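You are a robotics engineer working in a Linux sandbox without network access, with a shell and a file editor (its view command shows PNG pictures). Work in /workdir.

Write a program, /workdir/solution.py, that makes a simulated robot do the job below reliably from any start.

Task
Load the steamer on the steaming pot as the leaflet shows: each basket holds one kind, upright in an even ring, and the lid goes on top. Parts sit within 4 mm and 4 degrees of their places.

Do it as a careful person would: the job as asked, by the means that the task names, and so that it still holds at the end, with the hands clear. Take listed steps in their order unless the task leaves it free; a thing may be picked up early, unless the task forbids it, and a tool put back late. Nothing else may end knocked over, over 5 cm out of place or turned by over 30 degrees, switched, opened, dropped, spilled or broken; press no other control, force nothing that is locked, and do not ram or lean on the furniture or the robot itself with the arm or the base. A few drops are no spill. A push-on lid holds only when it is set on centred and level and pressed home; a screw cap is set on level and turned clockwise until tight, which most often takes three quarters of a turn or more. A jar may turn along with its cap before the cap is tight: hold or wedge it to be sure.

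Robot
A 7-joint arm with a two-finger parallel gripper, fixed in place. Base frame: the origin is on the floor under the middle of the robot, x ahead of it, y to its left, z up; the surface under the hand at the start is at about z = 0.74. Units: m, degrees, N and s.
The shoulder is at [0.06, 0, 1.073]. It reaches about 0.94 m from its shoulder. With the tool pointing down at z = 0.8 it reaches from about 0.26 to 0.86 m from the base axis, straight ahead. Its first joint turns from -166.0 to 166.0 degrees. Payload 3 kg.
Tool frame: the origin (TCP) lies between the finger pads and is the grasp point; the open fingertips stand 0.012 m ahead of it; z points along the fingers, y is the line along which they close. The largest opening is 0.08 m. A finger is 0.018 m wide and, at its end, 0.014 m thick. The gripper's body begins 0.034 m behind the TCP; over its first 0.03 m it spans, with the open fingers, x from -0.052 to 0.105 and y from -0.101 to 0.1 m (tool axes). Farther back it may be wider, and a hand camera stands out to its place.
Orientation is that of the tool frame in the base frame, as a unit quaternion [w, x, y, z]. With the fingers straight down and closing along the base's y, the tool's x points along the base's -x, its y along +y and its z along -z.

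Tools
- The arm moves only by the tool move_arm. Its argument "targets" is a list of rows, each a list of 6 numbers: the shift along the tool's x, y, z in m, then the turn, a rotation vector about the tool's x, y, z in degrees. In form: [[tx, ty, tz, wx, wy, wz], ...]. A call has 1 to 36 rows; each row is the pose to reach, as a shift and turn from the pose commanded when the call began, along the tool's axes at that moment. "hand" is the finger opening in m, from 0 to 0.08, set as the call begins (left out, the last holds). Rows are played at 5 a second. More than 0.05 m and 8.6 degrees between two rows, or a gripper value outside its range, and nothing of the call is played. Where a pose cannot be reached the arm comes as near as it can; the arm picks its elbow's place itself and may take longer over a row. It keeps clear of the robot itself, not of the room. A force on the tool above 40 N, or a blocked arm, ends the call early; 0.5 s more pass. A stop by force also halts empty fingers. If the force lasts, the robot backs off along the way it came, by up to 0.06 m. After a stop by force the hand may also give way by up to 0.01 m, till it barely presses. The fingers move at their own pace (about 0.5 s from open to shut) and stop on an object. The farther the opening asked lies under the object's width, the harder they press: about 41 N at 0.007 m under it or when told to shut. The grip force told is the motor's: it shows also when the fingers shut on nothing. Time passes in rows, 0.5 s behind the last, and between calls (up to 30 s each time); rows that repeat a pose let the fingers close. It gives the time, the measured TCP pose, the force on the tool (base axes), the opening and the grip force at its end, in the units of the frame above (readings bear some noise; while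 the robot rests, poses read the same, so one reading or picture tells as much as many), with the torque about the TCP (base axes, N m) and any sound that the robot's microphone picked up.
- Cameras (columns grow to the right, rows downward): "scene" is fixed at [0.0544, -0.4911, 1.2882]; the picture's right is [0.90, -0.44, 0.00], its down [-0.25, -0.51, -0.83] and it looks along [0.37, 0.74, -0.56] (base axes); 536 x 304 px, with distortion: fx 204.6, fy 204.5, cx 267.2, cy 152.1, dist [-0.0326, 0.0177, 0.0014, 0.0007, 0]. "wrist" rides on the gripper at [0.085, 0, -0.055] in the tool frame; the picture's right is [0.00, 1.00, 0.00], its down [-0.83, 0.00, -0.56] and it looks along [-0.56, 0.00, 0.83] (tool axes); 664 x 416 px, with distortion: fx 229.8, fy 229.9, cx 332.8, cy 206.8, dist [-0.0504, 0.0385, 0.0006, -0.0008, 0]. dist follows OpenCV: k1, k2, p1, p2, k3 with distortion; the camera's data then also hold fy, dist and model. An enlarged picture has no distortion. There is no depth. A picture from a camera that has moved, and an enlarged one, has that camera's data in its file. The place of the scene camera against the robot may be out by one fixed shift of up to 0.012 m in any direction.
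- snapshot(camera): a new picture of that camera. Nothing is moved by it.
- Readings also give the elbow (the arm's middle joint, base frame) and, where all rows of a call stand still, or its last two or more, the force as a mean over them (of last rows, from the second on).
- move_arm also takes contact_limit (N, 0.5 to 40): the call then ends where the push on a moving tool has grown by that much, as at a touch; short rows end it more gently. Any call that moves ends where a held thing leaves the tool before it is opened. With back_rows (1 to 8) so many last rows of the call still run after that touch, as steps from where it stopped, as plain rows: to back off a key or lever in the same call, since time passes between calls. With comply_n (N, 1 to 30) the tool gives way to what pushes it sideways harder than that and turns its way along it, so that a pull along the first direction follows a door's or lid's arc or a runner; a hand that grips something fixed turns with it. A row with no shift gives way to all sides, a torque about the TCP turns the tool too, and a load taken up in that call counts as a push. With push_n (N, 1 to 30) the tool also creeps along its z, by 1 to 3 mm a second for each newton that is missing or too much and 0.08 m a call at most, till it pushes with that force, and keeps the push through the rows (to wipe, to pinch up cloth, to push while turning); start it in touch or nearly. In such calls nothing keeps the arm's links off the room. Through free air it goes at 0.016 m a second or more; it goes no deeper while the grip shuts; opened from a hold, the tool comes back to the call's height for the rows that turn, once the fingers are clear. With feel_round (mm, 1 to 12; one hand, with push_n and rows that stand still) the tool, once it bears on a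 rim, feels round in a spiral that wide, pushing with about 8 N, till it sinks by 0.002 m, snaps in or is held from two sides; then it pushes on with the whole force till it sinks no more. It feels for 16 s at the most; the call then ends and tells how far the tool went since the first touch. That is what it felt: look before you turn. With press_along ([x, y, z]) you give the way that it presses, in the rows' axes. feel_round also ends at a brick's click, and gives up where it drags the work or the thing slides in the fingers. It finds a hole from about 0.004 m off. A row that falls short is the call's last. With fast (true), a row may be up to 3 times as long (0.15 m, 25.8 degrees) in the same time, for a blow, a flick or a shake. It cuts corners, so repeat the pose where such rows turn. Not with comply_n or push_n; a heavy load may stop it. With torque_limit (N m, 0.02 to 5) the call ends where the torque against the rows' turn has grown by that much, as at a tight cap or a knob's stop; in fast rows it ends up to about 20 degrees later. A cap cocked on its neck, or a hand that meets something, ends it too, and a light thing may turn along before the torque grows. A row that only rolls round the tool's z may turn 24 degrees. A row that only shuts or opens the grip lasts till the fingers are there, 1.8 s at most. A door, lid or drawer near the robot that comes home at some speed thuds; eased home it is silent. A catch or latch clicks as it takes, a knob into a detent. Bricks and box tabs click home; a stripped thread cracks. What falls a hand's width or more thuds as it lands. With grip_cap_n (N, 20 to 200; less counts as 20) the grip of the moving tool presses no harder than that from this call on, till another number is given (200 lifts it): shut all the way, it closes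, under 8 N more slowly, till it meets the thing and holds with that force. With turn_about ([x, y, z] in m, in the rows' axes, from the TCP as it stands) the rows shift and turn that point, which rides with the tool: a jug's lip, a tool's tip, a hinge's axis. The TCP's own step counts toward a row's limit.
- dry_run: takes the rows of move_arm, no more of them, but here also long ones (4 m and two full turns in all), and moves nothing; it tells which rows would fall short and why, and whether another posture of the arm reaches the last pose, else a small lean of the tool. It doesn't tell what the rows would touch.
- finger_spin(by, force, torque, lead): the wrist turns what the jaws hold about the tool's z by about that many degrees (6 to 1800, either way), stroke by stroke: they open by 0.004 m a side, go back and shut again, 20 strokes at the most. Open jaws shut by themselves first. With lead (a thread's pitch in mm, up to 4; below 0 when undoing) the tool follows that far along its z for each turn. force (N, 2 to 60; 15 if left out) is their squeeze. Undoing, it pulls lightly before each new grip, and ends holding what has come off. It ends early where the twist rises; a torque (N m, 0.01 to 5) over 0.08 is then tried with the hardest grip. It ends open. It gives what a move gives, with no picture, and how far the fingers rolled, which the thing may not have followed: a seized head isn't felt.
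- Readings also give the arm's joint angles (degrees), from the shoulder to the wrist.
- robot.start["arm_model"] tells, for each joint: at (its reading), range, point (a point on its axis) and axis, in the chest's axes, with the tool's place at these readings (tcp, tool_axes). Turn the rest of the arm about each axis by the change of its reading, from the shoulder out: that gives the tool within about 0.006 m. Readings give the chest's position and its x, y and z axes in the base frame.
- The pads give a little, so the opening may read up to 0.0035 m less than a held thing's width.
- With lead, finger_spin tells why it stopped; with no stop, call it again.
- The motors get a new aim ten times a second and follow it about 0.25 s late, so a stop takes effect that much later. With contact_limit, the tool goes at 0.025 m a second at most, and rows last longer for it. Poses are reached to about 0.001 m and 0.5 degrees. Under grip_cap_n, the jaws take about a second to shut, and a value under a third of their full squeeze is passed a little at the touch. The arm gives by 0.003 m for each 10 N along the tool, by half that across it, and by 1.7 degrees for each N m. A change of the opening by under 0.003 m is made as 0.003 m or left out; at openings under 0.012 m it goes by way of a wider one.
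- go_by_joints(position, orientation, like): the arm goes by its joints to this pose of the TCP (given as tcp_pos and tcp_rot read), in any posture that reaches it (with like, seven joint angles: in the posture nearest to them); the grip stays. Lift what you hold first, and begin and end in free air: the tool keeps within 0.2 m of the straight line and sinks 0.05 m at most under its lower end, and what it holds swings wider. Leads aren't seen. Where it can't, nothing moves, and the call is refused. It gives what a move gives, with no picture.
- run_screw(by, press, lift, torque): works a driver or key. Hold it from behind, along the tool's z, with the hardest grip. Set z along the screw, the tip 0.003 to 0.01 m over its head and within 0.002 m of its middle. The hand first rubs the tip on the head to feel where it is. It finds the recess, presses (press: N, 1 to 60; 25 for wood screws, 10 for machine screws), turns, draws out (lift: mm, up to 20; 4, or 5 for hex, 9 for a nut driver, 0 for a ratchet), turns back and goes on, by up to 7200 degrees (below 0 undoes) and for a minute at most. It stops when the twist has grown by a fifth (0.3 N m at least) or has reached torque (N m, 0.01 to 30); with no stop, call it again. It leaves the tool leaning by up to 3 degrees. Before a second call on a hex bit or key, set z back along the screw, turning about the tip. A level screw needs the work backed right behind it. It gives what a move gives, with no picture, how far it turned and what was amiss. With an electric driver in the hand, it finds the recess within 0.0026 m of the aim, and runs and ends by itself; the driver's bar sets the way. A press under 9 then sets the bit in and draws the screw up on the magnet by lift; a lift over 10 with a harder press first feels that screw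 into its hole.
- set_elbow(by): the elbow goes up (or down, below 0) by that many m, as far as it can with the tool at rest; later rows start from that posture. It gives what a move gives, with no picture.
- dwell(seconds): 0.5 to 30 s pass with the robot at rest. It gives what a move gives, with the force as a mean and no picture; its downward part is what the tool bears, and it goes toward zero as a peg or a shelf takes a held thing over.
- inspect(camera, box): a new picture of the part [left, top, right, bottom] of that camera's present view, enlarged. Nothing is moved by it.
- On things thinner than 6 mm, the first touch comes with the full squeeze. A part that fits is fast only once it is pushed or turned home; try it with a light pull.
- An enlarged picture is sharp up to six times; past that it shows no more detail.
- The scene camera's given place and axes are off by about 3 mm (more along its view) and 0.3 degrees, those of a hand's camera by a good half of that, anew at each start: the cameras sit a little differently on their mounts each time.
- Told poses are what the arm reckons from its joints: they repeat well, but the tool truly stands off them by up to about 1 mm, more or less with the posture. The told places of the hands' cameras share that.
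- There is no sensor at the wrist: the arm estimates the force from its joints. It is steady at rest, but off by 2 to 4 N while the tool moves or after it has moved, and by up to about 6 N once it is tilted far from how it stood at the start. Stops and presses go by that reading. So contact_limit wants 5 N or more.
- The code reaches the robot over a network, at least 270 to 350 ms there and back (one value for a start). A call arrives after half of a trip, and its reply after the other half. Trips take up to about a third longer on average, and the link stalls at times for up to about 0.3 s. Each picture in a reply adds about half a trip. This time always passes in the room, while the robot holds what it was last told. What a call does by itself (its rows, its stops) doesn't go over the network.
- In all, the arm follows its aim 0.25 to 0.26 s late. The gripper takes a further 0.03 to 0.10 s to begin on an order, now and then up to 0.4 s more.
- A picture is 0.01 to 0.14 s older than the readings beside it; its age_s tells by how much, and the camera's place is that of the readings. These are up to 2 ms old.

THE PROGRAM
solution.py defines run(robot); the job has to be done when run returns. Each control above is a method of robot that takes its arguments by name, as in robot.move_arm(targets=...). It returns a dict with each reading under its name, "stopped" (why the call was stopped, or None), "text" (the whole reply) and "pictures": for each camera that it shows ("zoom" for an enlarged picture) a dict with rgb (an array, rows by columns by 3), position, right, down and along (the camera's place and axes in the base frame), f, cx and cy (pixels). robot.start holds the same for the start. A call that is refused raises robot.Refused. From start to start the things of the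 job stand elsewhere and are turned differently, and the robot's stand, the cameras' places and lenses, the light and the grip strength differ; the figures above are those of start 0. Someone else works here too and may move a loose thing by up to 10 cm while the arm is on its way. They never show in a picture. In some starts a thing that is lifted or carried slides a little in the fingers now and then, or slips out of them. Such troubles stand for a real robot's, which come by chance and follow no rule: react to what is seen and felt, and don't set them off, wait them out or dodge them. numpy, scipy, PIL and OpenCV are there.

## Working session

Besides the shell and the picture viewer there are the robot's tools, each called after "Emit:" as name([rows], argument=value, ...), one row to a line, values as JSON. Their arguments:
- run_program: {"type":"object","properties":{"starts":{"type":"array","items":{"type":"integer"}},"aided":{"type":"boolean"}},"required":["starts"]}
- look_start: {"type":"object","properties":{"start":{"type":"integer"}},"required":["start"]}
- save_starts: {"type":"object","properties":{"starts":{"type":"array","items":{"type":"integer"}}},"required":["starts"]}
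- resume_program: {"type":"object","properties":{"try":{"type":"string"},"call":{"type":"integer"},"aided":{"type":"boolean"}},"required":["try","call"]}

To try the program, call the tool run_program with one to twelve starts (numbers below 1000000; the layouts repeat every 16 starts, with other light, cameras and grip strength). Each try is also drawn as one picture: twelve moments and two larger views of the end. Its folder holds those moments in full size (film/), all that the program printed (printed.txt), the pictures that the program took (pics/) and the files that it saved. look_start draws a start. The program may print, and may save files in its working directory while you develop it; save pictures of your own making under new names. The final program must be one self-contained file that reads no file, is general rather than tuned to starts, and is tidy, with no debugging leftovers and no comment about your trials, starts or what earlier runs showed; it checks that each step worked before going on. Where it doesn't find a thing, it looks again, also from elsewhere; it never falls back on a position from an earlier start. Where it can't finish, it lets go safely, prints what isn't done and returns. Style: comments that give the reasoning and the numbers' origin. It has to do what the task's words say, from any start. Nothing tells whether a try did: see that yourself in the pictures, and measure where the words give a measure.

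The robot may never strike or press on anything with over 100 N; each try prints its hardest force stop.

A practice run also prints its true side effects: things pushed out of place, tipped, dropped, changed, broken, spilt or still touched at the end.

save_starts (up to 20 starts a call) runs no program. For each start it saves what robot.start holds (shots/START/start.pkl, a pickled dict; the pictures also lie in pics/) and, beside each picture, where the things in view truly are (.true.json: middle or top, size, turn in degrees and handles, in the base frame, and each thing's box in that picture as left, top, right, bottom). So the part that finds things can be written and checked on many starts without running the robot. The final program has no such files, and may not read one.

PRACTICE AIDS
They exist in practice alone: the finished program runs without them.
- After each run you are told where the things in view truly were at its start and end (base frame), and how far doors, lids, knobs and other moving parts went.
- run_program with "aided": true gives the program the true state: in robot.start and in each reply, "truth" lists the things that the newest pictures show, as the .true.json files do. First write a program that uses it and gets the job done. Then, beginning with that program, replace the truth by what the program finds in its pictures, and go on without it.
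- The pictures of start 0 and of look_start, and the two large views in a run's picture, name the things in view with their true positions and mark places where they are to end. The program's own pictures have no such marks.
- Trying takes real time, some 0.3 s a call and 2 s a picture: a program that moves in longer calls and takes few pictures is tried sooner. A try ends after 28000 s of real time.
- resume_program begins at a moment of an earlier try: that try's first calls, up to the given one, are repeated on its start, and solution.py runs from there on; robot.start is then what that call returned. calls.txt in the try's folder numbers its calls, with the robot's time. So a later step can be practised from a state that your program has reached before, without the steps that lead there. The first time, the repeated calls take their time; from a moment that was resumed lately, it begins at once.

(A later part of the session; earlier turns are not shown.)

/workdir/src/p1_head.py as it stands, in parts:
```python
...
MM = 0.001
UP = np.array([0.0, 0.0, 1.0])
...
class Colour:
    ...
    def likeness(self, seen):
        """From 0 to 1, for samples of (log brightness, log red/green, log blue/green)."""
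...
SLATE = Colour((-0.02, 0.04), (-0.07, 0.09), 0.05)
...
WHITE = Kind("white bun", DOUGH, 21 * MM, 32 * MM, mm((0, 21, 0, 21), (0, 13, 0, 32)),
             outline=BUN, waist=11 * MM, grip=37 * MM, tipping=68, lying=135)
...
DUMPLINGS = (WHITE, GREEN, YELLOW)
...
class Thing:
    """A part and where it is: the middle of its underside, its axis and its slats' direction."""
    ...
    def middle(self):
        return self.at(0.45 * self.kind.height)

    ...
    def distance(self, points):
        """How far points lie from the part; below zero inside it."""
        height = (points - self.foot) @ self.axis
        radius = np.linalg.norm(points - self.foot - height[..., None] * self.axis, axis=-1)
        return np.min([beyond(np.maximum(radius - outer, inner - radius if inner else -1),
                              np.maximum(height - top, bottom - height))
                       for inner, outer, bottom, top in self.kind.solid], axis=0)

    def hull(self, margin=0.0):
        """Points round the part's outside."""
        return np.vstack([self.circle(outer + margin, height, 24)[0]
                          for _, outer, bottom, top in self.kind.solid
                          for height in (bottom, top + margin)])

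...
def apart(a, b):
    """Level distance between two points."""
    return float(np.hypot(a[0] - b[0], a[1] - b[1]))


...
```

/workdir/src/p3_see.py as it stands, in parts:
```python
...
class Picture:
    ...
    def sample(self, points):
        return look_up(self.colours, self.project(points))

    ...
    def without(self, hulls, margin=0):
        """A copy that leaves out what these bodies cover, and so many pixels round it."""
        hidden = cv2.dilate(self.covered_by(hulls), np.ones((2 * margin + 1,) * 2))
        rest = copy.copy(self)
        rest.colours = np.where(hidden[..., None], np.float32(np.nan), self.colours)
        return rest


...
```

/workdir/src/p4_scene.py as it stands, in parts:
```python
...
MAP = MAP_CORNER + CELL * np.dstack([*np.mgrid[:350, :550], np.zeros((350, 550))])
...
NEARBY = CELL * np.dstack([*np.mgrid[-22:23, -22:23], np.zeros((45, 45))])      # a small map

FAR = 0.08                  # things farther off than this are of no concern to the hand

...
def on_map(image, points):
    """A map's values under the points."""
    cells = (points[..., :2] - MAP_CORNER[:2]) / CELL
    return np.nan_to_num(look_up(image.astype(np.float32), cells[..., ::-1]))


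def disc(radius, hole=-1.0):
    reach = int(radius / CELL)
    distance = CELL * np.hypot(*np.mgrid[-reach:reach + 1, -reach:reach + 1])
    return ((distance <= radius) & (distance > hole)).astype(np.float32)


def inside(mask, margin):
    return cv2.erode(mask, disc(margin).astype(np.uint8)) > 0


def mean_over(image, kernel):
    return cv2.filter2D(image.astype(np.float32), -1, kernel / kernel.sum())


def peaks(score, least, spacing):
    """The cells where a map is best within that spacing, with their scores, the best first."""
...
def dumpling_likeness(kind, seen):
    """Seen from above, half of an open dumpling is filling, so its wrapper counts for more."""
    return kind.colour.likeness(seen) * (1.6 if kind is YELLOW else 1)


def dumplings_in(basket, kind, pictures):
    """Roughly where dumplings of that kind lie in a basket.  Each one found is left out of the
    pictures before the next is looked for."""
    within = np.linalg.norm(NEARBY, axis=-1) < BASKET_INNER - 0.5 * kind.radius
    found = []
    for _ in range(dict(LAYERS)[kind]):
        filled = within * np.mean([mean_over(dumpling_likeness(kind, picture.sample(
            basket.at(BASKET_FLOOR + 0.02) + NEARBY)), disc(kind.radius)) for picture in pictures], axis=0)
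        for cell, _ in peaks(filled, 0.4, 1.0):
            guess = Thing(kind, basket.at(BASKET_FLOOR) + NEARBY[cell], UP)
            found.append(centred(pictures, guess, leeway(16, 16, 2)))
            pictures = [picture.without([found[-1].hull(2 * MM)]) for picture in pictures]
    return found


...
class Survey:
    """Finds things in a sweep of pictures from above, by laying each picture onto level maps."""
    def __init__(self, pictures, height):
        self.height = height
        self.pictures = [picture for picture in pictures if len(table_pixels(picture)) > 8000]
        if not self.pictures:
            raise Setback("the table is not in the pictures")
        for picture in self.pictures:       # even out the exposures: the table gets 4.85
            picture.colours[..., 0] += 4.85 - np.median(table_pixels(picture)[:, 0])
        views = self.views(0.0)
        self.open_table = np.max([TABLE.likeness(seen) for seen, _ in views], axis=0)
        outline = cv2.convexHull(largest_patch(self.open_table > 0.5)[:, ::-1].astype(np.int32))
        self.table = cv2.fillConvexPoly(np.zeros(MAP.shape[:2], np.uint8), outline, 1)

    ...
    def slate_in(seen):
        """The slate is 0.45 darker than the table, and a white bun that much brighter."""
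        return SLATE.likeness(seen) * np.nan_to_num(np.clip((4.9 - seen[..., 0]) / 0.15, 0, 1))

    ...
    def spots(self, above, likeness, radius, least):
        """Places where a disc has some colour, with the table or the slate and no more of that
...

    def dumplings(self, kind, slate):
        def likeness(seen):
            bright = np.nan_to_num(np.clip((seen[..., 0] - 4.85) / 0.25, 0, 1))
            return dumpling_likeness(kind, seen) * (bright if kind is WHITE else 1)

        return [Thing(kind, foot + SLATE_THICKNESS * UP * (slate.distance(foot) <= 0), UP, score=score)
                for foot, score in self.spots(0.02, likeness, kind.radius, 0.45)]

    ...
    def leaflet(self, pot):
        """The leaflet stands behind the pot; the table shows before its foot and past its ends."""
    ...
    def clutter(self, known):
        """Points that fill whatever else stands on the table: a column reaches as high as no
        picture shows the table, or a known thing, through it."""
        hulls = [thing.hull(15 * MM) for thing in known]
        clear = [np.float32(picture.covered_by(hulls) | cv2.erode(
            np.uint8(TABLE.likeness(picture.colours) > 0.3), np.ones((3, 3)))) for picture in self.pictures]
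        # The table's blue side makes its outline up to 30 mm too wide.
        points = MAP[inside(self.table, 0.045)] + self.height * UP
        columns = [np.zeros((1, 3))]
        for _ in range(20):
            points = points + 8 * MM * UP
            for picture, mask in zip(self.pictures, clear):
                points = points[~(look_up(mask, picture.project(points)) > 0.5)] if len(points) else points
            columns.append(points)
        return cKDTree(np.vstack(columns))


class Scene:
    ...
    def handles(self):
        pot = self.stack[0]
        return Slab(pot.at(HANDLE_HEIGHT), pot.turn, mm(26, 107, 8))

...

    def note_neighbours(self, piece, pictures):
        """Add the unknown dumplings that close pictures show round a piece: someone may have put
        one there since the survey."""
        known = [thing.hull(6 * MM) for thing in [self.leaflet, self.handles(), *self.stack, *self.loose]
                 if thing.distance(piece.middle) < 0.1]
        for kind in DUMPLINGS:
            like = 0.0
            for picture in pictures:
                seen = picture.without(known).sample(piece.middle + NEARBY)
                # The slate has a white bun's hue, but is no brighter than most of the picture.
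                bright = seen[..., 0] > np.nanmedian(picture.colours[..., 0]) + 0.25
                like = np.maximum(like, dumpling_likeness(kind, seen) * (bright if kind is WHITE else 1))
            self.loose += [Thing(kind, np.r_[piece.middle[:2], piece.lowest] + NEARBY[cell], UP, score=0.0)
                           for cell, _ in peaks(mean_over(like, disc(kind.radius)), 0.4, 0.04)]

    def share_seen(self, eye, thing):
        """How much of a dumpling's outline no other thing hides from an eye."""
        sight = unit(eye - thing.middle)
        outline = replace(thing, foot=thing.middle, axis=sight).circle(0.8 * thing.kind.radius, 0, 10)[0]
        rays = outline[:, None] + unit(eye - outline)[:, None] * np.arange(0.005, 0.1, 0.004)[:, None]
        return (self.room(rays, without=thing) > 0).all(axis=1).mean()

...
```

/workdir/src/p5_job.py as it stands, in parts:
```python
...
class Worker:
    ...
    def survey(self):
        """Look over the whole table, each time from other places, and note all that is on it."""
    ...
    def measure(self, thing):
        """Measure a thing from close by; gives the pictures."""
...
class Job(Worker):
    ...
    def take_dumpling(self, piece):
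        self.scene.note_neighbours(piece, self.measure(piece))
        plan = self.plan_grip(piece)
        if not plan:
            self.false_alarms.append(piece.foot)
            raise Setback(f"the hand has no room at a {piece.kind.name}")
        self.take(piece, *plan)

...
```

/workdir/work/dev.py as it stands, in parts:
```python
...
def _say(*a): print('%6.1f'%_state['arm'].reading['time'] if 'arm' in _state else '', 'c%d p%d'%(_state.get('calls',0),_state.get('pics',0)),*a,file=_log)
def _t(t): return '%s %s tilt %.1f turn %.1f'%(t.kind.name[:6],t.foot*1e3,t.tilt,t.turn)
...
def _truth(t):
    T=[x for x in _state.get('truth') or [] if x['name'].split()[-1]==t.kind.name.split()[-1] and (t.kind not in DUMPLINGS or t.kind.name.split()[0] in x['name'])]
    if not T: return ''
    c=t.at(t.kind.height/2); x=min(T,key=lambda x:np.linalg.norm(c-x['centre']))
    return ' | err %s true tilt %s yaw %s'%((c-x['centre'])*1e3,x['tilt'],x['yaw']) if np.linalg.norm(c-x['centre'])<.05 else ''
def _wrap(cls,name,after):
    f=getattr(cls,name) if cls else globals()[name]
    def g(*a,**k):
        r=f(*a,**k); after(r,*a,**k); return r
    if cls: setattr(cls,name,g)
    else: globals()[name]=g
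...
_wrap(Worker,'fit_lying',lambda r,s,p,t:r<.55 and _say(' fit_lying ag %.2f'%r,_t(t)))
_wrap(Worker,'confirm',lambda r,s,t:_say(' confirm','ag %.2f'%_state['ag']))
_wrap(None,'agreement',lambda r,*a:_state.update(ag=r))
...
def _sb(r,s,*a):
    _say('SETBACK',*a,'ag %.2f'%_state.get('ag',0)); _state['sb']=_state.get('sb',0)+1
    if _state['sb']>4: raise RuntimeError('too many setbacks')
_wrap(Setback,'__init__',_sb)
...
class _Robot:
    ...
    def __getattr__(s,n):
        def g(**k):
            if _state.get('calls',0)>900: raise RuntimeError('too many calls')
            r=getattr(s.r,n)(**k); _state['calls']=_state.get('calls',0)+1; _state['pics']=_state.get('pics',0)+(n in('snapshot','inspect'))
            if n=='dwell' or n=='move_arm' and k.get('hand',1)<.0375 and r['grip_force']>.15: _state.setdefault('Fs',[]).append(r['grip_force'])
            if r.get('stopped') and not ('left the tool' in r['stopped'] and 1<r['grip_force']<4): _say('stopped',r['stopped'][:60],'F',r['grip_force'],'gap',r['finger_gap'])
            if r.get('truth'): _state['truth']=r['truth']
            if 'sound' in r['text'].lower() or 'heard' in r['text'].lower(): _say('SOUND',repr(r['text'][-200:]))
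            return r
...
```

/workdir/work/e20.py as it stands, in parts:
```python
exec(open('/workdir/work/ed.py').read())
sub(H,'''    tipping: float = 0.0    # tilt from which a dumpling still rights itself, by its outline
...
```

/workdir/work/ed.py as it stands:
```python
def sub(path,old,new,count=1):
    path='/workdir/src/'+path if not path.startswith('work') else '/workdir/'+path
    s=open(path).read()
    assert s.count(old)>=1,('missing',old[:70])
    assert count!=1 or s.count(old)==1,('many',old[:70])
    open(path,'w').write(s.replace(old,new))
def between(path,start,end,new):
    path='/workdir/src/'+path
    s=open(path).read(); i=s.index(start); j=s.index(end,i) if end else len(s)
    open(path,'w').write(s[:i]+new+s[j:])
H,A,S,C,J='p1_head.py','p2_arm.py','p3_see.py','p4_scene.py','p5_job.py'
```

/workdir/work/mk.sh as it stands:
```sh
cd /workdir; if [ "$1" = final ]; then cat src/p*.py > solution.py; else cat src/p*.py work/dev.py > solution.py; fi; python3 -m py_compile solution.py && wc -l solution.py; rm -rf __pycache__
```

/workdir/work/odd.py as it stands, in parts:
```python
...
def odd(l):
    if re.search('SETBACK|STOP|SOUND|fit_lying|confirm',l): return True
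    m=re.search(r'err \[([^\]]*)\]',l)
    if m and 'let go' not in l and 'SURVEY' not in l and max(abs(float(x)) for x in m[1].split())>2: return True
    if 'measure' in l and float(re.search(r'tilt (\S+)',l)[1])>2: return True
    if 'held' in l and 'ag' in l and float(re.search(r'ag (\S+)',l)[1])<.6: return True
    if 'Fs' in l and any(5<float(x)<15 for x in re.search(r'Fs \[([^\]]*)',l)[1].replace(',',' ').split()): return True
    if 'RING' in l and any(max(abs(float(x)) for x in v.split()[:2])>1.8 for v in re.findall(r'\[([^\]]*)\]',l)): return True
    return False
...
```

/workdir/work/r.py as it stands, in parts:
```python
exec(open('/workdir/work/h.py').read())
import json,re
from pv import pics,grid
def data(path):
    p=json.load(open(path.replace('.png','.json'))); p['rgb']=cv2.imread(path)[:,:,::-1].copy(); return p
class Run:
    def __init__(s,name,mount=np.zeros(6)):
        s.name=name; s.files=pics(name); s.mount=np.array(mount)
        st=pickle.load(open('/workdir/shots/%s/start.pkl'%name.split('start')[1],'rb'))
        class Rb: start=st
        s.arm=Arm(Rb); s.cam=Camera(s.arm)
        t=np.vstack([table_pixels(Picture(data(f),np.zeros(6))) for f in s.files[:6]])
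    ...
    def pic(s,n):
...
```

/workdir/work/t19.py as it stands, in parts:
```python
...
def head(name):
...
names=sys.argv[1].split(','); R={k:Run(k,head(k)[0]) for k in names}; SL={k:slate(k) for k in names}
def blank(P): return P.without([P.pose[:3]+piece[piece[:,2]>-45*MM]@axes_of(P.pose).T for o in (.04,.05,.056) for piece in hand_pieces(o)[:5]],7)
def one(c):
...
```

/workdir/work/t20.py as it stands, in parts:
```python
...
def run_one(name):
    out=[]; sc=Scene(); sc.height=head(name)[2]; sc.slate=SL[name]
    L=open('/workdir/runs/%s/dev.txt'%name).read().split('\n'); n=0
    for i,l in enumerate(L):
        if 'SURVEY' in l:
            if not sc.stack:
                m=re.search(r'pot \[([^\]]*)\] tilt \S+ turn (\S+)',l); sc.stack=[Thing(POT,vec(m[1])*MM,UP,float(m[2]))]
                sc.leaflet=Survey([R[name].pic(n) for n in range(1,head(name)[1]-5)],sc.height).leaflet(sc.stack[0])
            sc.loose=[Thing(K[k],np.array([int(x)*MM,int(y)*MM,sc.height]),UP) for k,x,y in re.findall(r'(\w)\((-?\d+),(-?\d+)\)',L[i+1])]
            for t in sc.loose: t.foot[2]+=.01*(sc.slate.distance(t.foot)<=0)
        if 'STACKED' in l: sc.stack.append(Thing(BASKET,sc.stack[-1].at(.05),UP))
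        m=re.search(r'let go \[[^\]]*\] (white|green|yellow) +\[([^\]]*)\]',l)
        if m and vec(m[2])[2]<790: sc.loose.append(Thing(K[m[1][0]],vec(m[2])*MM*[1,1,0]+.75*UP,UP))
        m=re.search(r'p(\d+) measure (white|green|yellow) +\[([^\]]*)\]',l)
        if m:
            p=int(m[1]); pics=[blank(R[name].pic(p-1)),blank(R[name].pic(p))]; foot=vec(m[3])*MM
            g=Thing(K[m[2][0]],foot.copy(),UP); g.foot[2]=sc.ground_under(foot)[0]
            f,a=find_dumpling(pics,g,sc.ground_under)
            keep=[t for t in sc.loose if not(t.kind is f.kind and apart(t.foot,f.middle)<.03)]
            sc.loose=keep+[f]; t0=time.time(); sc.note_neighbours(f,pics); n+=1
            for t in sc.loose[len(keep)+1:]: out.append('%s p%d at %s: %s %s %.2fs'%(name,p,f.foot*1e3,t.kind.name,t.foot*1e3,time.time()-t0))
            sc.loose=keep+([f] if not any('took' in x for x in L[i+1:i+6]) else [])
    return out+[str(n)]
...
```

View /workdir/work/a.png

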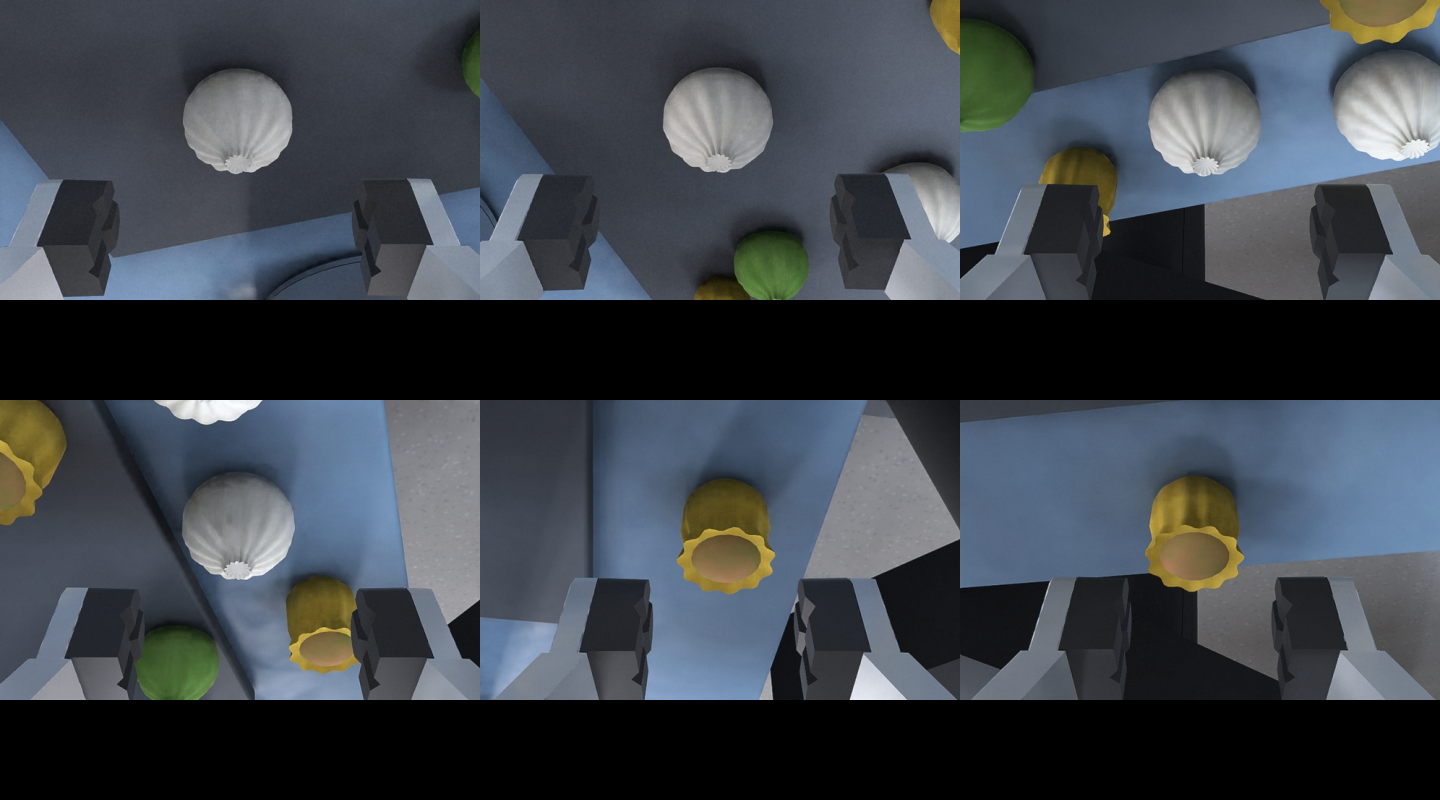

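```bash
cd /workdir && cat > work/e21.py <<'E'
exec(open('/workdir/work/ed.py').read())
between(C,'    def note_neighbours(','    def share_seen(','''    def note_neighbours(self, piece, pictures):
        """Add the unknown dumplings that close pictures show within the fingers' reach of a piece:
        someone may have put one there since the survey."""
        known = [thing.hull(6 * MM) for thing in [self.leaflet, self.handles(), *self.stack, *self.loose]
                 if thing.distance(piece.middle) < 0.1]
        views = []
        for picture in pictures:
            seen = picture.without(known).sample(piece.middle + NEARBY)
            shade = picture.colours[..., 0] + SLATE_SHADE * (SLATE.likeness(picture.colours) > 0.5)
            views.append(seen + [TABLE_SHADE - np.nanmedian(shade), 0, 0])
        for kind in DUMPLINGS:
            like = np.max([likeness_on_table(kind, seen) for seen in views], axis=0)
            filled = mean_over(like, disc(kind.radius)) * (np.linalg.norm(NEARBY, axis=-1) < 0.07)
            self.loose += [Thing(kind, np.r_[piece.middle[:2], piece.lowest] + NEARBY[cell], UP, score=0)
                           for cell, _ in peaks(filled, 0.4, 0.04)]

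''')
sub(C,'''def dumplings_in(''','''def likeness_on_table(kind, seen):
    """The slate and the floor have a white bun's hue, but only the bun is brighter than the table."""
    bright = np.nan_to_num(np.clip((seen[..., 0] - TABLE_SHADE) / 0.25, 0, 1))
    return dumpling_likeness(kind, seen) * (bright if kind is WHITE else 1)


def dumplings_in(''')
between(C,'    def dumplings(self, kind, slate):','        return [Thing(kind, foot + SLATE','''    def dumplings(self, kind, slate):
''')
sub(C,'self.spots(0.02, likeness, kind.radius, 0.45)]','self.spots(0.02, partial(likeness_on_table, kind), kind.radius, 0.45)]')
sub(C,'''        for picture in self.pictures:       # even out the exposures: the table gets 4.85
            picture.colours[..., 0] += 4.85 - np''','''        for picture in self.pictures:
            picture.colours[..., 0] += TABLE_SHADE - np''')
sub(C,'''        """The slate is 0.45 darker than the table, and a white bun that much brighter."""
        return SLATE.likeness(seen) * np.nan_to_num(np.clip((4.9 - seen[..., 0]) / 0.15, 0, 1))''','''        dark = np.clip((TABLE_SHADE + 0.05 - seen[..., 0]) / 0.15, 0, 1)
        return SLATE.likeness(seen) * np.nan_to_num(dark)''')
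sub(C,'''FAR = 0.08 ''','''# Exposures are evened out so that the table has this log brightness.  The slate is that much
# darker, and a white bun as much brighter.
TABLE_SHADE, SLATE_SHADE = 4.85, 0.45

FAR = 0.08 ''')
E
python3 work/e21.py && sh work/mk.sh && sed -i 's/for o in (.04,.05,.056)/for o in (.04,.05,.06)/' work/t19.py && python3 work/t20.py 018_start9,018_start0,018_start5,018_start6,017_start2,017_start4
```

```text
1959 solution.py
29
018_start0 p129 at [ 374.18 -154.35  740.04]: white bun [390.17 -86.32 740.01] 0.03s
19
018_start5 p159 at [301.74 166.17 740.19]: white bun [269.76 114.17 740.17] 0.03s
17
018_start6 p88 at [551.84 225.7  749.76]: yellow dumpling [507.85 221.69 749.74] 0.03s
018_start6 p170 at [503.79 421.18 899.97]: white bun [567.79 441.18 899.97] 0.03s
28
017_start2 p91 at [318.57 217.28 739.3 ]: white bun [250.59 225.27 739.29] 0.03s
017_start2 p91 at [318.57 217.28 739.3 ]: white bun [298.59 177.27 739.29] 0.03s
20
017_start4 p22 at [261.77 219.19 739.97]: white bun [225.79 159.19 739.95] 0.03s
017_start4 p49 at [370.16 112.35 740.27]: white bun [310.18  76.33 740.24] 0.03s
017_start4 p56 at [410.45  56.34 740.25]: white bun [362.48  16.32 740.21] 0.03s
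017_start4 p113 at [312.78 140.66 740.33]: white bun [284.78  92.65 740.33] 0.03s
16
```

```bash
cd /workdir && cat > work/e22.py <<'E'
exec(open('/workdir/work/ed.py').read())
sub(C,'''        views = []
        for picture in pictures:
            seen = picture.without(known)''','''        within = ((np.linalg.norm(NEARBY, axis=-1) < 0.07)
                  * on_map(inside(self.table, TABLE_EDGE), piece.middle + NEARBY))
        views = []
        for picture in pictures:
            seen = picture.without(known)''')
sub(C,'''mean_over(like, disc(kind.radius)) * (np.linalg.norm(NEARBY, axis=-1) < 0.07)''','''within * mean_over(like, disc(kind.radius))''')
sub(C,'''        # The table's blue side makes its outline up to 30 mm too wide.
        points = MAP[inside(self.table, 0.045)]''','''        points = MAP[inside(self.table, TABLE_EDGE + 0.015)]''')
sub(C,'''FAR = 0.08 ''','''TABLE_EDGE = 0.03           # the table's blue side makes its outline up to this much too wide
FAR = 0.08 ''')
sub(J,'''        self.scene.note_neighbours(piece, self.measure(piece))
''','''        pictures = self.measure(piece)
        if piece in self.scene.loose:
            self.scene.note_neighbours(piece, pictures)
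''')
sub('work/t20.py',"sc.leaflet=Survey([R[name].pic(n) for n in range(1,head(name)[1]-5)],sc.height).leaflet(sc.stack[0])","sv=Survey([R[name].pic(n) for n in range(1,head(name)[1]-5)],sc.height); sc.leaflet=sv.leaflet(sc.stack[0]); sc.table=sv.table")
sub('work/dev.py',"_wrap(Worker,'confirm'","_wrap(Scene,'note_neighbours',lambda r,s,p,P:[_say(' NEIGHBOUR',_t(t),_truth(t)) for t in s.loose if t.score==0 and apart(t.foot,p.foot)<.09])\n_wrap(Worker,'confirm'")
sub('work/odd.py',"SETBACK|STOP","SETBACK|NEIGH|STOP")
sub('work/dev.py',"_state['sb']>4","_state['sb']>6")
sub('work/dev.py',"_state.get('calls',0)>900","_state.get('calls',0)>1100")
E
python3 work/e22.py && sh work/mk.sh && python3 work/t20.py 018_start9,018_start0,018_start5,018_start6,017_start2,017_start4
```

```text
1964 solution.py
29
018_start0 p129 at [ 374.18 -154.35  740.04]: white bun [390.17 -86.32 740.01] 0.03s
19
17
018_start6 p88 at [551.84 225.7  749.76]: yellow dumpling [507.85 221.69 749.74] 0.03s
018_start6 p170 at [503.79 421.18 899.97]: white bun [567.79 441.18 899.97] 0.03s
28
017_start2 p91 at [318.57 217.28 739.3 ]: white bun [250.59 233.27 739.29] 0.03s
017_start2 p91 at [318.57 217.28 739.3 ]: white bun [302.59 177.27 739.29] 0.03s
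20
017_start4 p56 at [410.45  56.34 740.25]: white bun [378.48  24.32 740.21] 0.03s
017_start4 p113 at [312.78 140.66 740.33]: white bun [308.78  96.65 740.33] 0.03s
16
```

Emit:
run_program(starts=[9,6,2,1], aided=true)

```text
start 9: the program ran to its end; ended at 1194 s after 623 calls; force stops 0; side effects: none; picture: runs/019_start9/film.png
truly, at the start (base frame, m): steaming pot middle [0.389, 0.431, 0.77], turned -45.0 degrees; bamboo basket middle [0.293, 0.612, 0.768], turned -45.0 degrees; white bun middle [0.766, 0.332, 0.756], turned 53.0 degrees; white bun middle [0.604, 0.322, 0.766], turned -76.0 degrees; white bun middle [0.492, 0.083, 0.761], turned 31.0 degrees; white bun middle [0.329, 0.206, 0.756], turned 124.0 degrees; bamboo basket middle [0.159, 0.766, 0.768], turned -4.0 degrees; round green dumpling middle [0.42, 0.299, 0.759], turned 28.0 degrees; round green dumpling middle [0.521, 0.442, 0.753], turned 11.0 degrees; round green dumpling middle [0.801, 0.212, 0.754], turned -140.0 degrees; round green dumpling middle [0.208, 0.339, 0.754], turned -48.0 degrees; bamboo basket middle [0.159, 0.477, 0.768], turned 35.0 degrees; open yellow dumpling middle [0.573, 0.074, 0.765], turned 143.0 degrees; open yellow dumpling middle [0.568, 0.268, 0.765], turned 87.0 degrees; open yellow dumpling middle [0.398, 0.235, 0.765], turned -171.0 degrees; open yellow dumpling middle [0.472, 0.152, 0.765], turned 162.0 degrees
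truly, at the end (base frame, m): steaming pot middle [0.389, 0.431, 0.77], turned -45.0 degrees; bamboo basket middle [0.389, 0.432, 0.82], turned -45.0 degrees; bamboo basket middle [0.388, 0.432, 0.916], turned -45.0 degrees; bamboo basket middle [0.388, 0.431, 0.868], turned -45.0 degrees; bamboo lid middle [0.389, 0.432, 0.965], turned -38.0 degrees; leaflet middle [0.632, 0.588, 0.873], turned -40.0 degrees
At the ring of 4 green dumplings: the green dumpling slipped out of the fingers; looking again.
The steamer is loaded.
real 918

start 6: the program ran to its end; ended at 1386 s after 752 calls; force stops 0; side effects: none; picture: runs/019_start6/film.png
truly, at the start (base frame, m): steaming pot middle [0.461, 0.425, 0.77], turned -46.0 degrees; bamboo basket middle [0.364, 0.612, 0.768], turned -45.0 degrees; white bun middle [0.757, 0.427, 0.756], turned 63.0 degrees; white bun middle [0.622, 0.193, 0.766], turned 75.0 degrees; white bun middle [0.433, 0.173, 0.756], turned 60.0 degrees; white bun middle [0.332, 0.325, 0.756], turned -114.0 degrees; bamboo basket middle [0.23, 0.746, 0.768], turned -5.0 degrees; round green dumpling middle [0.672, 0.105, 0.764], turned 130.0 degrees; round green dumpling middle [0.551, 0.226, 0.764], turned -179.0 degrees; round green dumpling middle [0.488, 0.13, 0.754], turned 76.0 degrees; round green dumpling middle [0.851, 0.329, 0.754], turned 141.0 degrees; bamboo basket middle [0.249, 0.468, 0.768], turned 45.0 degrees; open yellow dumpling middle [0.537, 0.371, 0.755], turned -135.0 degrees; open yellow dumpling middle [0.498, 0.26, 0.765], turned 54.0 degrees; open yellow dumpling middle [0.356, 0.218, 0.755], turned 150.0 degrees; open yellow dumpling middle [0.454, 0.235, 0.765], turned 60.0 degrees
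truly, at the end (base frame, m): steaming pot middle [0.461, 0.425, 0.77], turned -46.0 degrees; bamboo basket middle [0.461, 0.426, 0.82], turned -45.0 degrees; bamboo basket middle [0.462, 0.425, 0.916], turned -46.0 degrees; bamboo basket middle [0.462, 0.425, 0.868], turned 134.0 degrees; bamboo lid middle [0.462, 0.424, 0.965], turned -42.0 degrees; leaflet middle [0.629, 0.693, 0.873], turned -44.0 degrees
At basket 1: the basket is not where it was; looking again.
At the ring of 5 yellow dumplings: the yellow dumpling does not show in the hand; looking again.
At the ring of 5 yellow dumplings: the yellow dumpling slipped out of the fingers; looking again.
At the lid: the lid slipped out of the fingers; looking again.
The steamer is loaded.
real 1092

start 2: the program ran to its end; ended at 1608 s after 941 calls; force stops 0; side effects: none; picture: runs/019_start2/film.png
truly, at the start (base frame, m): steaming pot middle [0.346, 0.449, 0.77], turned -43.0 degrees; bamboo basket middle [0.253, 0.666, 0.768], turned -48.0 degrees; white bun middle [0.319, 0.217, 0.756], turned -160.0 degrees; white bun middle [0.449, 0.265, 0.766], turned -85.0 degrees; white bun middle [0.506, 0.362, 0.766], turned 23.0 degrees; white bun middle [0.481, 0.193, 0.766], turned -109.0 degrees; bamboo basket middle [0.131, 0.816, 0.768], turned 42.0 degrees; round green dumpling middle [0.633, 0.206, 0.764], turned -104.0 degrees; round green dumpling middle [0.189, 0.358, 0.754], turned 44.0 degrees; round green dumpling middle [0.76, 0.226, 0.754], turned -146.0 degrees; round green dumpling middle [0.528, 0.124, 0.764], turned 60.0 degrees; bamboo basket middle [0.126, 0.517, 0.768], turned 32.0 degrees; open yellow dumpling middle [0.556, 0.424, 0.765], turned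 -90.0 degrees; open yellow dumpling middle [0.402, 0.326, 0.765], turned -84.0 degrees; open yellow dumpling middle [0.694, 0.302, 0.765], turned 57.0 degrees; open yellow dumpling middle [0.378, 0.179, 0.755], turned 156.0 degrees
truly, at the end (base frame, m): steaming pot middle [0.383, 0.507, 0.77], turned -43.0 degrees; bamboo basket middle [0.253, 0.666, 0.768], turned -48.0 degrees; white bun middle [0.319, 0.217, 0.756], turned -160.0 degrees; bamboo basket middle [0.131, 0.816, 0.768], turned 42.0 degrees; round green dumpling middle [0.189, 0.358, 0.754], turned 44.0 degrees; bamboo basket middle [0.346, 0.449, 0.828], turned -42.0 degrees; open yellow dumpling middle [0.378, 0.179, 0.755], turned 156.0 degrees; open yellow dumpling middle [0.464, 0.1, 0.755], turned -49.0 degrees; bamboo lid middle [-0.049, 0.648, 0.769], turned -51.0 degrees; leaflet middle [0.57, 0.642, 0.873], turned -47.0 degrees; square board middle [0.534, 0.291, 0.745], turned -47.0 degrees
At basket 1: the basket will not sit true; looking again.
At basket 1: the basket will not sit true; looking again.
At basket 1: the basket will not sit true; looking again.
At basket 1: the basket will not sit true; looking again.
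At basket 1: the basket will not sit true; looking again.
At basket 1: the basket will not sit true; looking again.
4, in run
    steps[0][1]()
    ~~~~~~~~~~~^^
  File "solution.py", line 1922, in g
    r=f(*a,**k); after(r,*a,**k); return r
  File "solution.py", line 1861, in add_to_stack
    raise Setback(f"the {kind.name} will not sit true")
          ~~~~~~~^^^^^^^^^^^^^^^^^^^^^^^^^^^^^^^^^^^^^^
  File "solution.py", line 1922, in g
    r=f(*a,**k); after(r,*a,**k); return r
                 ~~~~~^^^^^^^^^^
  File "solution.py", line 1945, in _sb
    if _state['sb']>6: raise RuntimeError('too many setbacks')
                       ^^^^^^^^^^^^^^^^^^^^^^^^^^^^^^^^^^^^^^^
RuntimeError: too many setbacks

real 1260

start 1: the program ran to its end; ended at 1588 s after 833 calls; force stops 0; side effects: none; picture: runs/019_start1/film.png
truly, at the start (base frame, m): steaming pot middle [0.555, 0.018, 0.77], turned -96.0 degrees; bamboo basket middle [0.622, 0.224, 0.768], turned -85.0 degrees; white bun middle [0.493, -0.269, 0.766], turned -13.0 degrees; white bun middle [0.325, -0.076, 0.756], turned 165.0 degrees; white bun middle [0.394, 0.087, 0.756], turned -113.0 degrees; white bun middle [0.711, -0.193, 0.756], turned 13.0 degrees; bamboo basket middle [0.618, 0.438, 0.768], turned -22.0 degrees; round green dumpling middle [0.387, -0.323, 0.764], turned 129.0 degrees; round green dumpling middle [0.4, -0.088, 0.76], turned -12.0 degrees; round green dumpling middle [0.326, -0.143, 0.754], turned -106.0 degrees; round green dumpling middle [0.378, -0.243, 0.764], turned -9.0 degrees; bamboo basket middle [0.397, 0.231, 0.768], turned -9.0 degrees; open yellow dumpling middle [0.348, -0.451, 0.755], turned -154.0 degrees; open yellow dumpling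 middle [0.478, -0.436, 0.755], turned -162.0 degrees; open yellow dumpling middle [0.554, -0.262, 0.765], turned 27.0 degrees; open yellow dumpling middle [0.696, -0.274, 0.755], turned -153.0 degrees
truly, at the end (base frame, m): steaming pot middle [0.555, 0.018, 0.77], turned -96.0 degrees; bamboo basket middle [0.556, 0.016, 0.82], turned -98.0 degrees; bamboo basket middle [0.554, 0.017, 0.916], turned -96.0 degrees; bamboo basket middle [0.555, 0.018, 0.868], turned -96.0 degrees; bamboo lid middle [0.555, 0.018, 0.965], turned -86.0 degrees; leaflet middle [0.833, 0.091, 0.873], turned -93.0 degrees; square board middle [0.51, -0.235, 0.745], turned -90.0 degrees
At the ring of 4 green dumplings: there is no clear way for the hand; looking again.
At the ring of 5 yellow dumplings: the yellow dumpling is not where it was; looking again.
At the ring of 5 yellow dumplings: the yellow dumpling slipped out of the fingers; looking again.
At the ring of 5 yellow dumplings: a yellow dumpling is missing; looking again.
At the ring of 5 yellow dumplings: the yellow dumpling does not show in the hand; looking again.
At the ring of 5 yellow dumplings: the yellow dumpling slipped out of the fingers; looking again.
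The steamer is loaded.
real 1222
```

```bash
cd /workdir; python3 work/odd.py 019_start2 70 480 | cut -c1-170; grep SURVEY runs/019_start2/dev.txt | cut -c1-170
```

```text
 82.9 c43 p20 SURVEY h 739.9 mount [-2.9 1. 1.1 -2.1 0. -1. ] pot [345.7 449.6 739.9] tilt 0.0 | err [-0.3 0.6 -0.1] tt 0
 b(124,520)0.90 l(-40,644)0.88 b(256,668)0.83 b(124,828)0.81 w(480,192)0.80 w(448,264)0.70 w(504,364)0.68 w(320,216)0.67 g(528,124)0.84 g(632,208)0.83 g(192,356)0.77 g(75
 91.8 c48 p22 measure yellow [401.6 326.5 749.7] tilt 0.0 ag 0.99 | err [-0.4 0.4 0.2] tt 0
 109.7 c56 p24 took [401.9 326.2 766.7 -34.4 5. 0. ] open 45 gap 28.4 F 1.9 Fs [0.9, 1.9] mid [0.3 -0. 3.3]
 121.1 c62 p24 let go [552.5 271.7 768.6 -31.1 5. 0. ] yellow [552.1 271.8 751.6] tilt 0.3 | err [-0.9 0.7 2.1] tt 0
 128.3 c66 p26 measure yellow [555.9 425. 749.5] tilt 0.1 ag 0.97 | err [-0.1 1. -0. ] tt 0
 140.9 c74 p28 took [555.9 425. 766.5 58.5 0. 0. ] open 45 gap 28.1 F 2.4 Fs [2.7, 3.1] mid [0.1 0. 2.6]
 149.9 c79 p28 let go [608.1 360.1 768. 63.3 0. 0. ] yellow [608.2 359.6 751.6] tilt 0.4 | err [0. 0.6 2.1] tt 0
 161.4 c84 p30 measure basket [125.7 517.7 739.7] tilt 0.0 ag 0.93 | err [-0.3 0.7 -0.3] tt 0
 177.2 c93 p32 took [99.9 588.8 780.7 200. 0. 0. ] open 30 gap 5.2 F 24.2 Fs [24.3, 24.3] mid [-0.1 75.1 15.6]
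 181.3 c95 p33 held: mid [-2.9 75. 16.8] axis [ 0.5 0.8 -57.3] basket [345.2 454.6 819.5] tilt 1.1 ag 0.96 F 23.6 | err [0.2 1.1 -1.5] tt 0
 184.4 c98 p33 stopped stopped in row 4: the force on the tool changed by as much a F 24.1 gap 0.0052
 186.3 c98 p33 STOP stopped in row 4: the force on the tool changed by as much as was asked; the commanded pose now lies on the row's line, as far along as the tool got g
 189.3 c100 p33 let go [406.9 493.4 832.8 127.7 0.5 0.8] basket [346.3 449.6 799.1] tilt 0.6 | err [0.5 0.8 -0.9] tt 0
 197.2 c104 p35 measure basket [345.9 449.6 799.6] tilt 0.0 ag 0.97 | err [-0.1 0.6 -0.4] tt 0
 211.0 c112 p37 took [332.7 375.1 840.6 -10. 0. 0. ] open 30 gap 5.8 F 24.4 Fs [23.9, 24.5] mid [0.2 76.8 15.4]
 212.2 c114 p38 held: mid [2.2 76.5 17.6] axis [ 0.1 0.2 -57.3] basket [343.8 451.3 820.8] tilt 0.1 ag 0.93 F 23.9 | err [-0.2 1.4 -1.2] tt 0
 215.4 c117 p38 stopped stopped in row 3: the force on the tool changed by as much a F 24.0 gap 0.0058
 217.2 c117 p38 STOP stopped in row 3: the force on the tool changed by as much as was asked; the commanded pose now lies on the row's line, as far along as the tool got 
 220.3 c119 p38 let go [331.6 374.3 834.3 -12.2 0.1 0.2] basket [346.5 451.1 798.5] tilt 0.9 | err [0.4 0.7 -1.5] tt 0
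 228.2 c123 p40 measure basket [346.2 450.1 799.6] tilt 0.0 ag 0.93 | err [0.2 0.1 -0.4] tt 0
 241.9 c131 p42 took [411.7 487.9 840.6 120. 0. 0. ] open 30 gap 6.4 F 24.0 Fs [23.9, 24.0] mid [-0.3 75.6 16.8]
 243.2 c133 p43 held: mid [-0.8 75.4 18.4] axis [ 0.4 0.7 -57.3] basket [346.4 450.6 819.1] tilt 0.8 ag 0.93 F 23.8 | err [0.1 1.3 -1.9] tt 1
 246.6 c136 p43 stopped stopped in row 4: the force on the tool changed by as much a F 24.3 gap 0.0064
 248.4 c136 p43 STOP stopped in row 4: the force on the tool changed by as much as was asked; the commanded pose now lies on the row's line, as far along as the tool got 
 251.4 c138 p43 let go [411.2 487.3 834.6 120.4 0.4 0.7] basket [346.1 449.8 798.8] tilt 0.8 | err [0.5 0.9 -1.2] tt 0
 259.2 c142 p45 measure basket [346.2 448.8 799.8] tilt 0.0 ag 0.97 | err [0.2 -0.2 -0.2] tt 0
 272.7 c150 p47 took [275.1 474.7 840.8 250. 0. 0. ] open 30 gap 5.8 F 23.8 Fs [24.2, 23.8] mid [-0.6 74.9 16.2]
 273.9 c152 p48 held: mid [-0.8 75.2 17.3] axis [-0.6 0.6 -57.3] basket [344.9 449.8 820.4] tilt 0.9 ag 0.93 F 24.2 | err [-0.1 1.4 -0.6] tt 1
 277.2 c155 p48 stopped stopped in row 4: the force on the tool changed by as much a F 23.8 gap 0.0058
 279.0 c155 p48 STOP stopped in row 4: the force on the tool changed by as much as was asked; the commanded pose now lies on the row's line, as far along as the tool got 
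 282.0 c157 p48 let go [275.7 477.8 833.6 248.8 -0.6 0.6] basket [345.7 450.4 798.8] tilt 0.1 | err [-0.3 1.4 -1.2] tt 0
 290.0 c161 p50 measure basket [345.6 449.4 799.4] tilt 0.0 ag 0.90 | err [-0.4 0.4 -0.6] tt 0
 303.9 c169 p52 took [416.7 475.3 840.4 110. 0. 0. ] open 30 gap 4.9 F 24.1 Fs [0.2, 24.0, 23.9] mid [-0.4 75.2 16.2]
 305.0 c171 p53 held: mid [0.2 75.5 17.6] axis [ 0.6 0.3 -57.3] basket [346.2 451.2 820.1] tilt 0.9 ag 0.86 F 24.1 | err [-0.9 1.8 -1.9] tt 0
 308.4 c174 p53 stopped stopped in row 4: the force on the tool changed by as much a F 23.6 gap 0.0049
 310.2 c174 p53 STOP stopped in row 4: the force on the tool changed by as much as was asked; the commanded pose now lies on the row's line, as far along as the tool got 
 313.3 c176 p53 let go [415.8 478. 834.2 111.7 0.6 0.3] basket [345.9 450.2 798.2] tilt 0.4 | err [0.1 1.2 -1.8] tt 0
 313.3 c176 p53 SETBACK the basket will not sit true ag 0.86
 372.3 c208 p67 SURVEY h 739.9 mount [-2.9 1. 1.1 -2.1 0. -1. ] pot [345.7 449.6 739.9] tilt 0.0
 l(-40,648)0.89 b(132,820)0.83 b(256,668)0.72 w(480,192)0.81 w(448,264)0.74 w(320,220)0.67 w(504,364)0.65 g(528,124)0.90 g(632,208)0.90 g(756,228)0.73 g(188,360)0.71 y(60
 382.6 c212 p69 measure basket [346.3 449.2 799.5] tilt 0.0 ag 0.97 | err [0.3 0.2 -0.5] tt 0
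 396.9 c220 p71 took [420.8 462.4 840.5 100. 0. 0. ] open 30 gap 5.8 F 24.5 Fs [24.0, 23.9] mid [-0.7 75.5 16.5]
 398.0 c222 p72 held: mid [1.8 75.6 17.7] axis [-0.1 0.4 -57.3] basket [346.3 448.4 819.5] tilt 0.6 ag 0.96 F 24.4 | err [-0. 0.4 -1.5] tt 1
 401.4 c225 p72 stopped stopped in row 4: the force on the tool changed by as much a F 24.4 gap 0.0061
 403.3 c225 p72 STOP stopped in row 4: the force on the tool changed by as much as was asked; the commanded pose now lies on the row's line, as far along as the tool got 
 406.5 c227 p72 let go [421. 457.8 834.2 94.8 -0.1 0.4] basket [345.3 449.8 798.5] tilt 0.1 | err [0.4 0.8 -1.5] tt 0
 414.3 c231 p74 measure basket [345.2 449.6 799.7] tilt 0.0 ag 0.96 | err [0.2 0.6 -0.3] tt 0
 428.1 c239 p76 took [287.3 498.3 840.7 230. 0. 0. ] open 30 gap 5.5 F 23.9 Fs [23.6, 23.7] mid [0. 75.6 16.3]
 429.2 c241 p77 held: mid [-1.6 75.6 17.7] axis [-0. 0.6 -57.3] basket [343.4 448.5 820.3] tilt 0.5 ag 0.97 F 23.8 | err [0.6 1.4 -0.7] tt 1
 432.5 c244 p77 stopped stopped in row 4: the force on the tool changed by as much a F 24.2 gap 0.0055
 434.3 c244 p77 STOP stopped in row 4: the force on the tool changed by as much as was asked; the commanded pose now lies on the row's line, as far along as the tool got 
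 437.3 c246 p77 let go [286.2 496.6 834. 233. -0. 0.6] basket [345.8 450.2 798.8] tilt 0.1 | err [0.8 1.2 -1.2] tt 0
 445.3 c250 p79 measure basket [345.1 449.7 799.4] tilt 0.0 ag 0.95 | err [0.1 0.7 -0.6] tt 0
 459.2 c258 p81 took [419.6 462.8 840.4 100. 0. 0. ] open 30 gap 6.4 F 23.9 Fs [24.6, 23.6] mid [-0.2 75.2 16.6]
 460.6 c260 p82 held: mid [-0.5 75.6 18. ] axis [ 0.2 0.4 -57.3] basket [346.2 450.7 819.4] tilt 0.5 ag 0.87 F 23.8 | err [0. 1.6 -1.6] tt 1
 463.9 c263 p82 stopped stopped in row 3: the force on the tool changed by as much a F 23.7 gap 0.0064
 465.6 c263 p82 STOP stopped in row 3: the force on the tool changed by as much as was asked; the commanded pose now lies on the row's line, as far along as the tool got 
 468.7 c265 p82 let go [420.2 462.8 834.6 100.3 0.2 0.4] basket [345.3 449.7 798.2] tilt 0.4 | err [-0.5 0.7 -1.8] tt 0
 476.6 c269 p84 measure basket [345.6 448.8 799.8] tilt 0.0 ag 0.99 | err [-0.4 -0.2 -0.2] tt 0
  82.9 c43 p20 SURVEY h 739.9 mount [-2.9  1.   1.1 -2.1  0.  -1. ] pot [345.7 449.6 739.9] tilt 0.0 turn -43.0  | err [-0.3  0.6 -0.1] true tilt 0 yaw -43.0 
 372.3 c208 p67 SURVEY h 739.9 mount [-2.9  1.   1.1 -2.1  0.  -1. ] pot [345.7 449.6 739.9] tilt 0.0 turn -43.0  
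 585.5 c333 p105 SURVEY h 739.9 mount [-2.9  1.   1.1 -2.1  0.  -1. ] pot [345.7 449.6 739.9] tilt 0.0 turn -43.0  
 802.1 c462 p144 SURVEY h 739.9 mount [-2.9  1.   1.1 -2.1  0.  -1. ] pot [345.7 449.6 739.9] tilt 0.0 turn -43.0  
1022.9 c592 p183 SURVEY h 739.9 mount [-2.9  1.   1.1 -2.1  0.  -1. ] pot [345.7 449.6 739.9] tilt 0.0 turn -43.0  
1237.1 c718 p221 SURVEY h 739.9 mount [-2.9  1.   1.1 -2.1  0.  -1. ] pot [345.7 449.6 739.9] tilt 0.0 turn -43.0  
1449.8 c846 p260 SURVEY h 739.9 mount [-2.9  1.   1.1 -2.1  0.  -1. ] pot [345.7 449.6 739.9] tilt 0.0 turn -43.0  
```

```bash
cd /workdir && for s in 9 6 1; do echo "== $s"; python3 work/odd.py 019_start$s | cut -c1-200; done
```

```text
== 9
 91.8 c49 p22 measure green [424.9 294.5 746.1] tilt 28.4 ag 1.00 | err [0.2 0.6 -0.2] tt 27
 135.7 c69 p26 measure green [528.8 434.4 763.4] tilt 133.1 ag 1.00 | err [-0. -0.5 0.5] tt 135
 157.6 c78 p28 took [523. 439.9 760. -32.6 10. 0. ] open 52 gap 34.5 F 1.5 Fs [12.2, 1.8] mid [0.4 0. 5.7]
 347.9 c179 p57 measure white [496.5 87.8 747.3] tilt 26.8 ag 1.00 | err [-0.5 -0.4 0.6] tt 27
 591.8 c311 p94 SETBACK the green dumpling slipped out of the fingers ag 1.00
 683.5 c360 p114 took [208.5 338.9 757.4 7.3 0. 0. ] open 52 gap 34.5 F 2.3 Fs [3.5, 16.2, 21.7, 14.2] mid [-1. 0. 4.1]
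 714.9 c375 p119 measure green [625.6 181.4 773.6] tilt 133.6 ag 1.00 | err [-0.1 0.3 0.6] tt 135
1070.8 c560 p171 took [573.4 74.4 767.1 -68.5 0. 0. ] open 45 gap 28.3 F 1.7 Fs [14.0, 1.3] mid [-0. 0. 2.9]
1121.5 c587 p178 took [646.9 68.1 758. 81.7 0. 0. ] open 45 gap 27.0 F 1.9 Fs [7.3, 0.4, 1.0, 1.4] mid [-0.4 0. 3. ]
== 6
 152.6 c82 p29 measure yellow [548.2 359.6 754.5] tilt 89.9 ag 0.93 | err [0.3 -0.4 -0.4] tt 90
 198.1 c103 p34 SETBACK the basket is not where it was ag 0.07
1041.7 c564 p173 measure yellow [602.1 24.7 754.4] tilt 90.1 ag 0.92 | err [0.6 0.1 -0.6] tt 90
1113.3 c602 p182 fit_lying ag 0.54 yellow [502.4 419.2 900.7] tilt 0.1
1137.1 c615 p186 SOUND ' position: [0.0, -0.0001, 1.073]\nchest axes: [[1.0, 0.0, 0.0], [0.0, 1.0, 0.0], [0.0, 0.0, 1.0]]\nheard: thud\nstopped in row 12: the held thing left the tool; the commanded p
1144.0 c618 p188 SETBACK the yellow dumpling does not show in the hand ag 0.03
1152.3 c622 p189 SETBACK the yellow dumpling slipped out of the fingers ag 0.03
1285.0 c693 p215 SOUND ' [-0.0001, -0.0003, 1.073]\nchest axes: [[1.0, 0.0, 0.0], [0.0, 1.0, 0.0002], [0.0, -0.0002, 1.0]]\nheard: thud\nstopped in row 7: the held thing left the tool; the commanded p
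1287.3 c693 p215 STOP stopped in row 7: the held thing left the tool; the commanded pose is now the measured one goal [462. 425.9 1014.3 100. 0. 0. ] at [ 75.7 614.4 1014.1 99.9 -0.3 -0.4] [75.1, 14.8
1288.5 c694 p215 SETBACK the lid slipped out of the fingers ag 0.90
== 1
 137.9 c71 p26 measure green [400.8 -97.9 748.1] tilt 37.6 ag 1.00 | err [0.8 -1.1 -0.4] tt 36
 555.9 c294 p90 SETBACK there is no clear way for the hand ag 1.00
 848.3 c445 p139 SETBACK the yellow dumpling is not where it was ag 0.00
 998.0 c521 p165 SETBACK the yellow dumpling slipped out of the fingers ag 0.96
1145.3 c600 p192 took [696.8 -275.5 757.4 -102.8 0. 0. ] open 45 gap 26.5 F 4.7 Fs [7.1, 4.5] mid [-0.3 -0. 3.3]
1236.8 c647 p206 took [478.8 -437.4 757.5 40.9 0. 0. ] open 45 gap 28.1 F 1.6 Fs [8.0, 1.5] mid [0.4 -0. 3.4]
1261.5 c659 p209 SETBACK a yellow dumpling is missing ag 0.90
1359.9 c710 p229 SOUND ' [-0.0001, 0.0001, 1.073]\nchest axes: [[1.0, -0.0001, 0.0], [0.0001, 1.0, 0.0], [0.0, 0.0, 1.0]]\nheard: thud\nstopped in row 19: the held thing left the tool; the commanded p
1369.7 c714 p231 SETBACK the yellow dumpling does not show in the hand ag 0.00
1377.3 c718 p232 SETBACK the yellow dumpling slipped out of the fingers ag 0.00
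```

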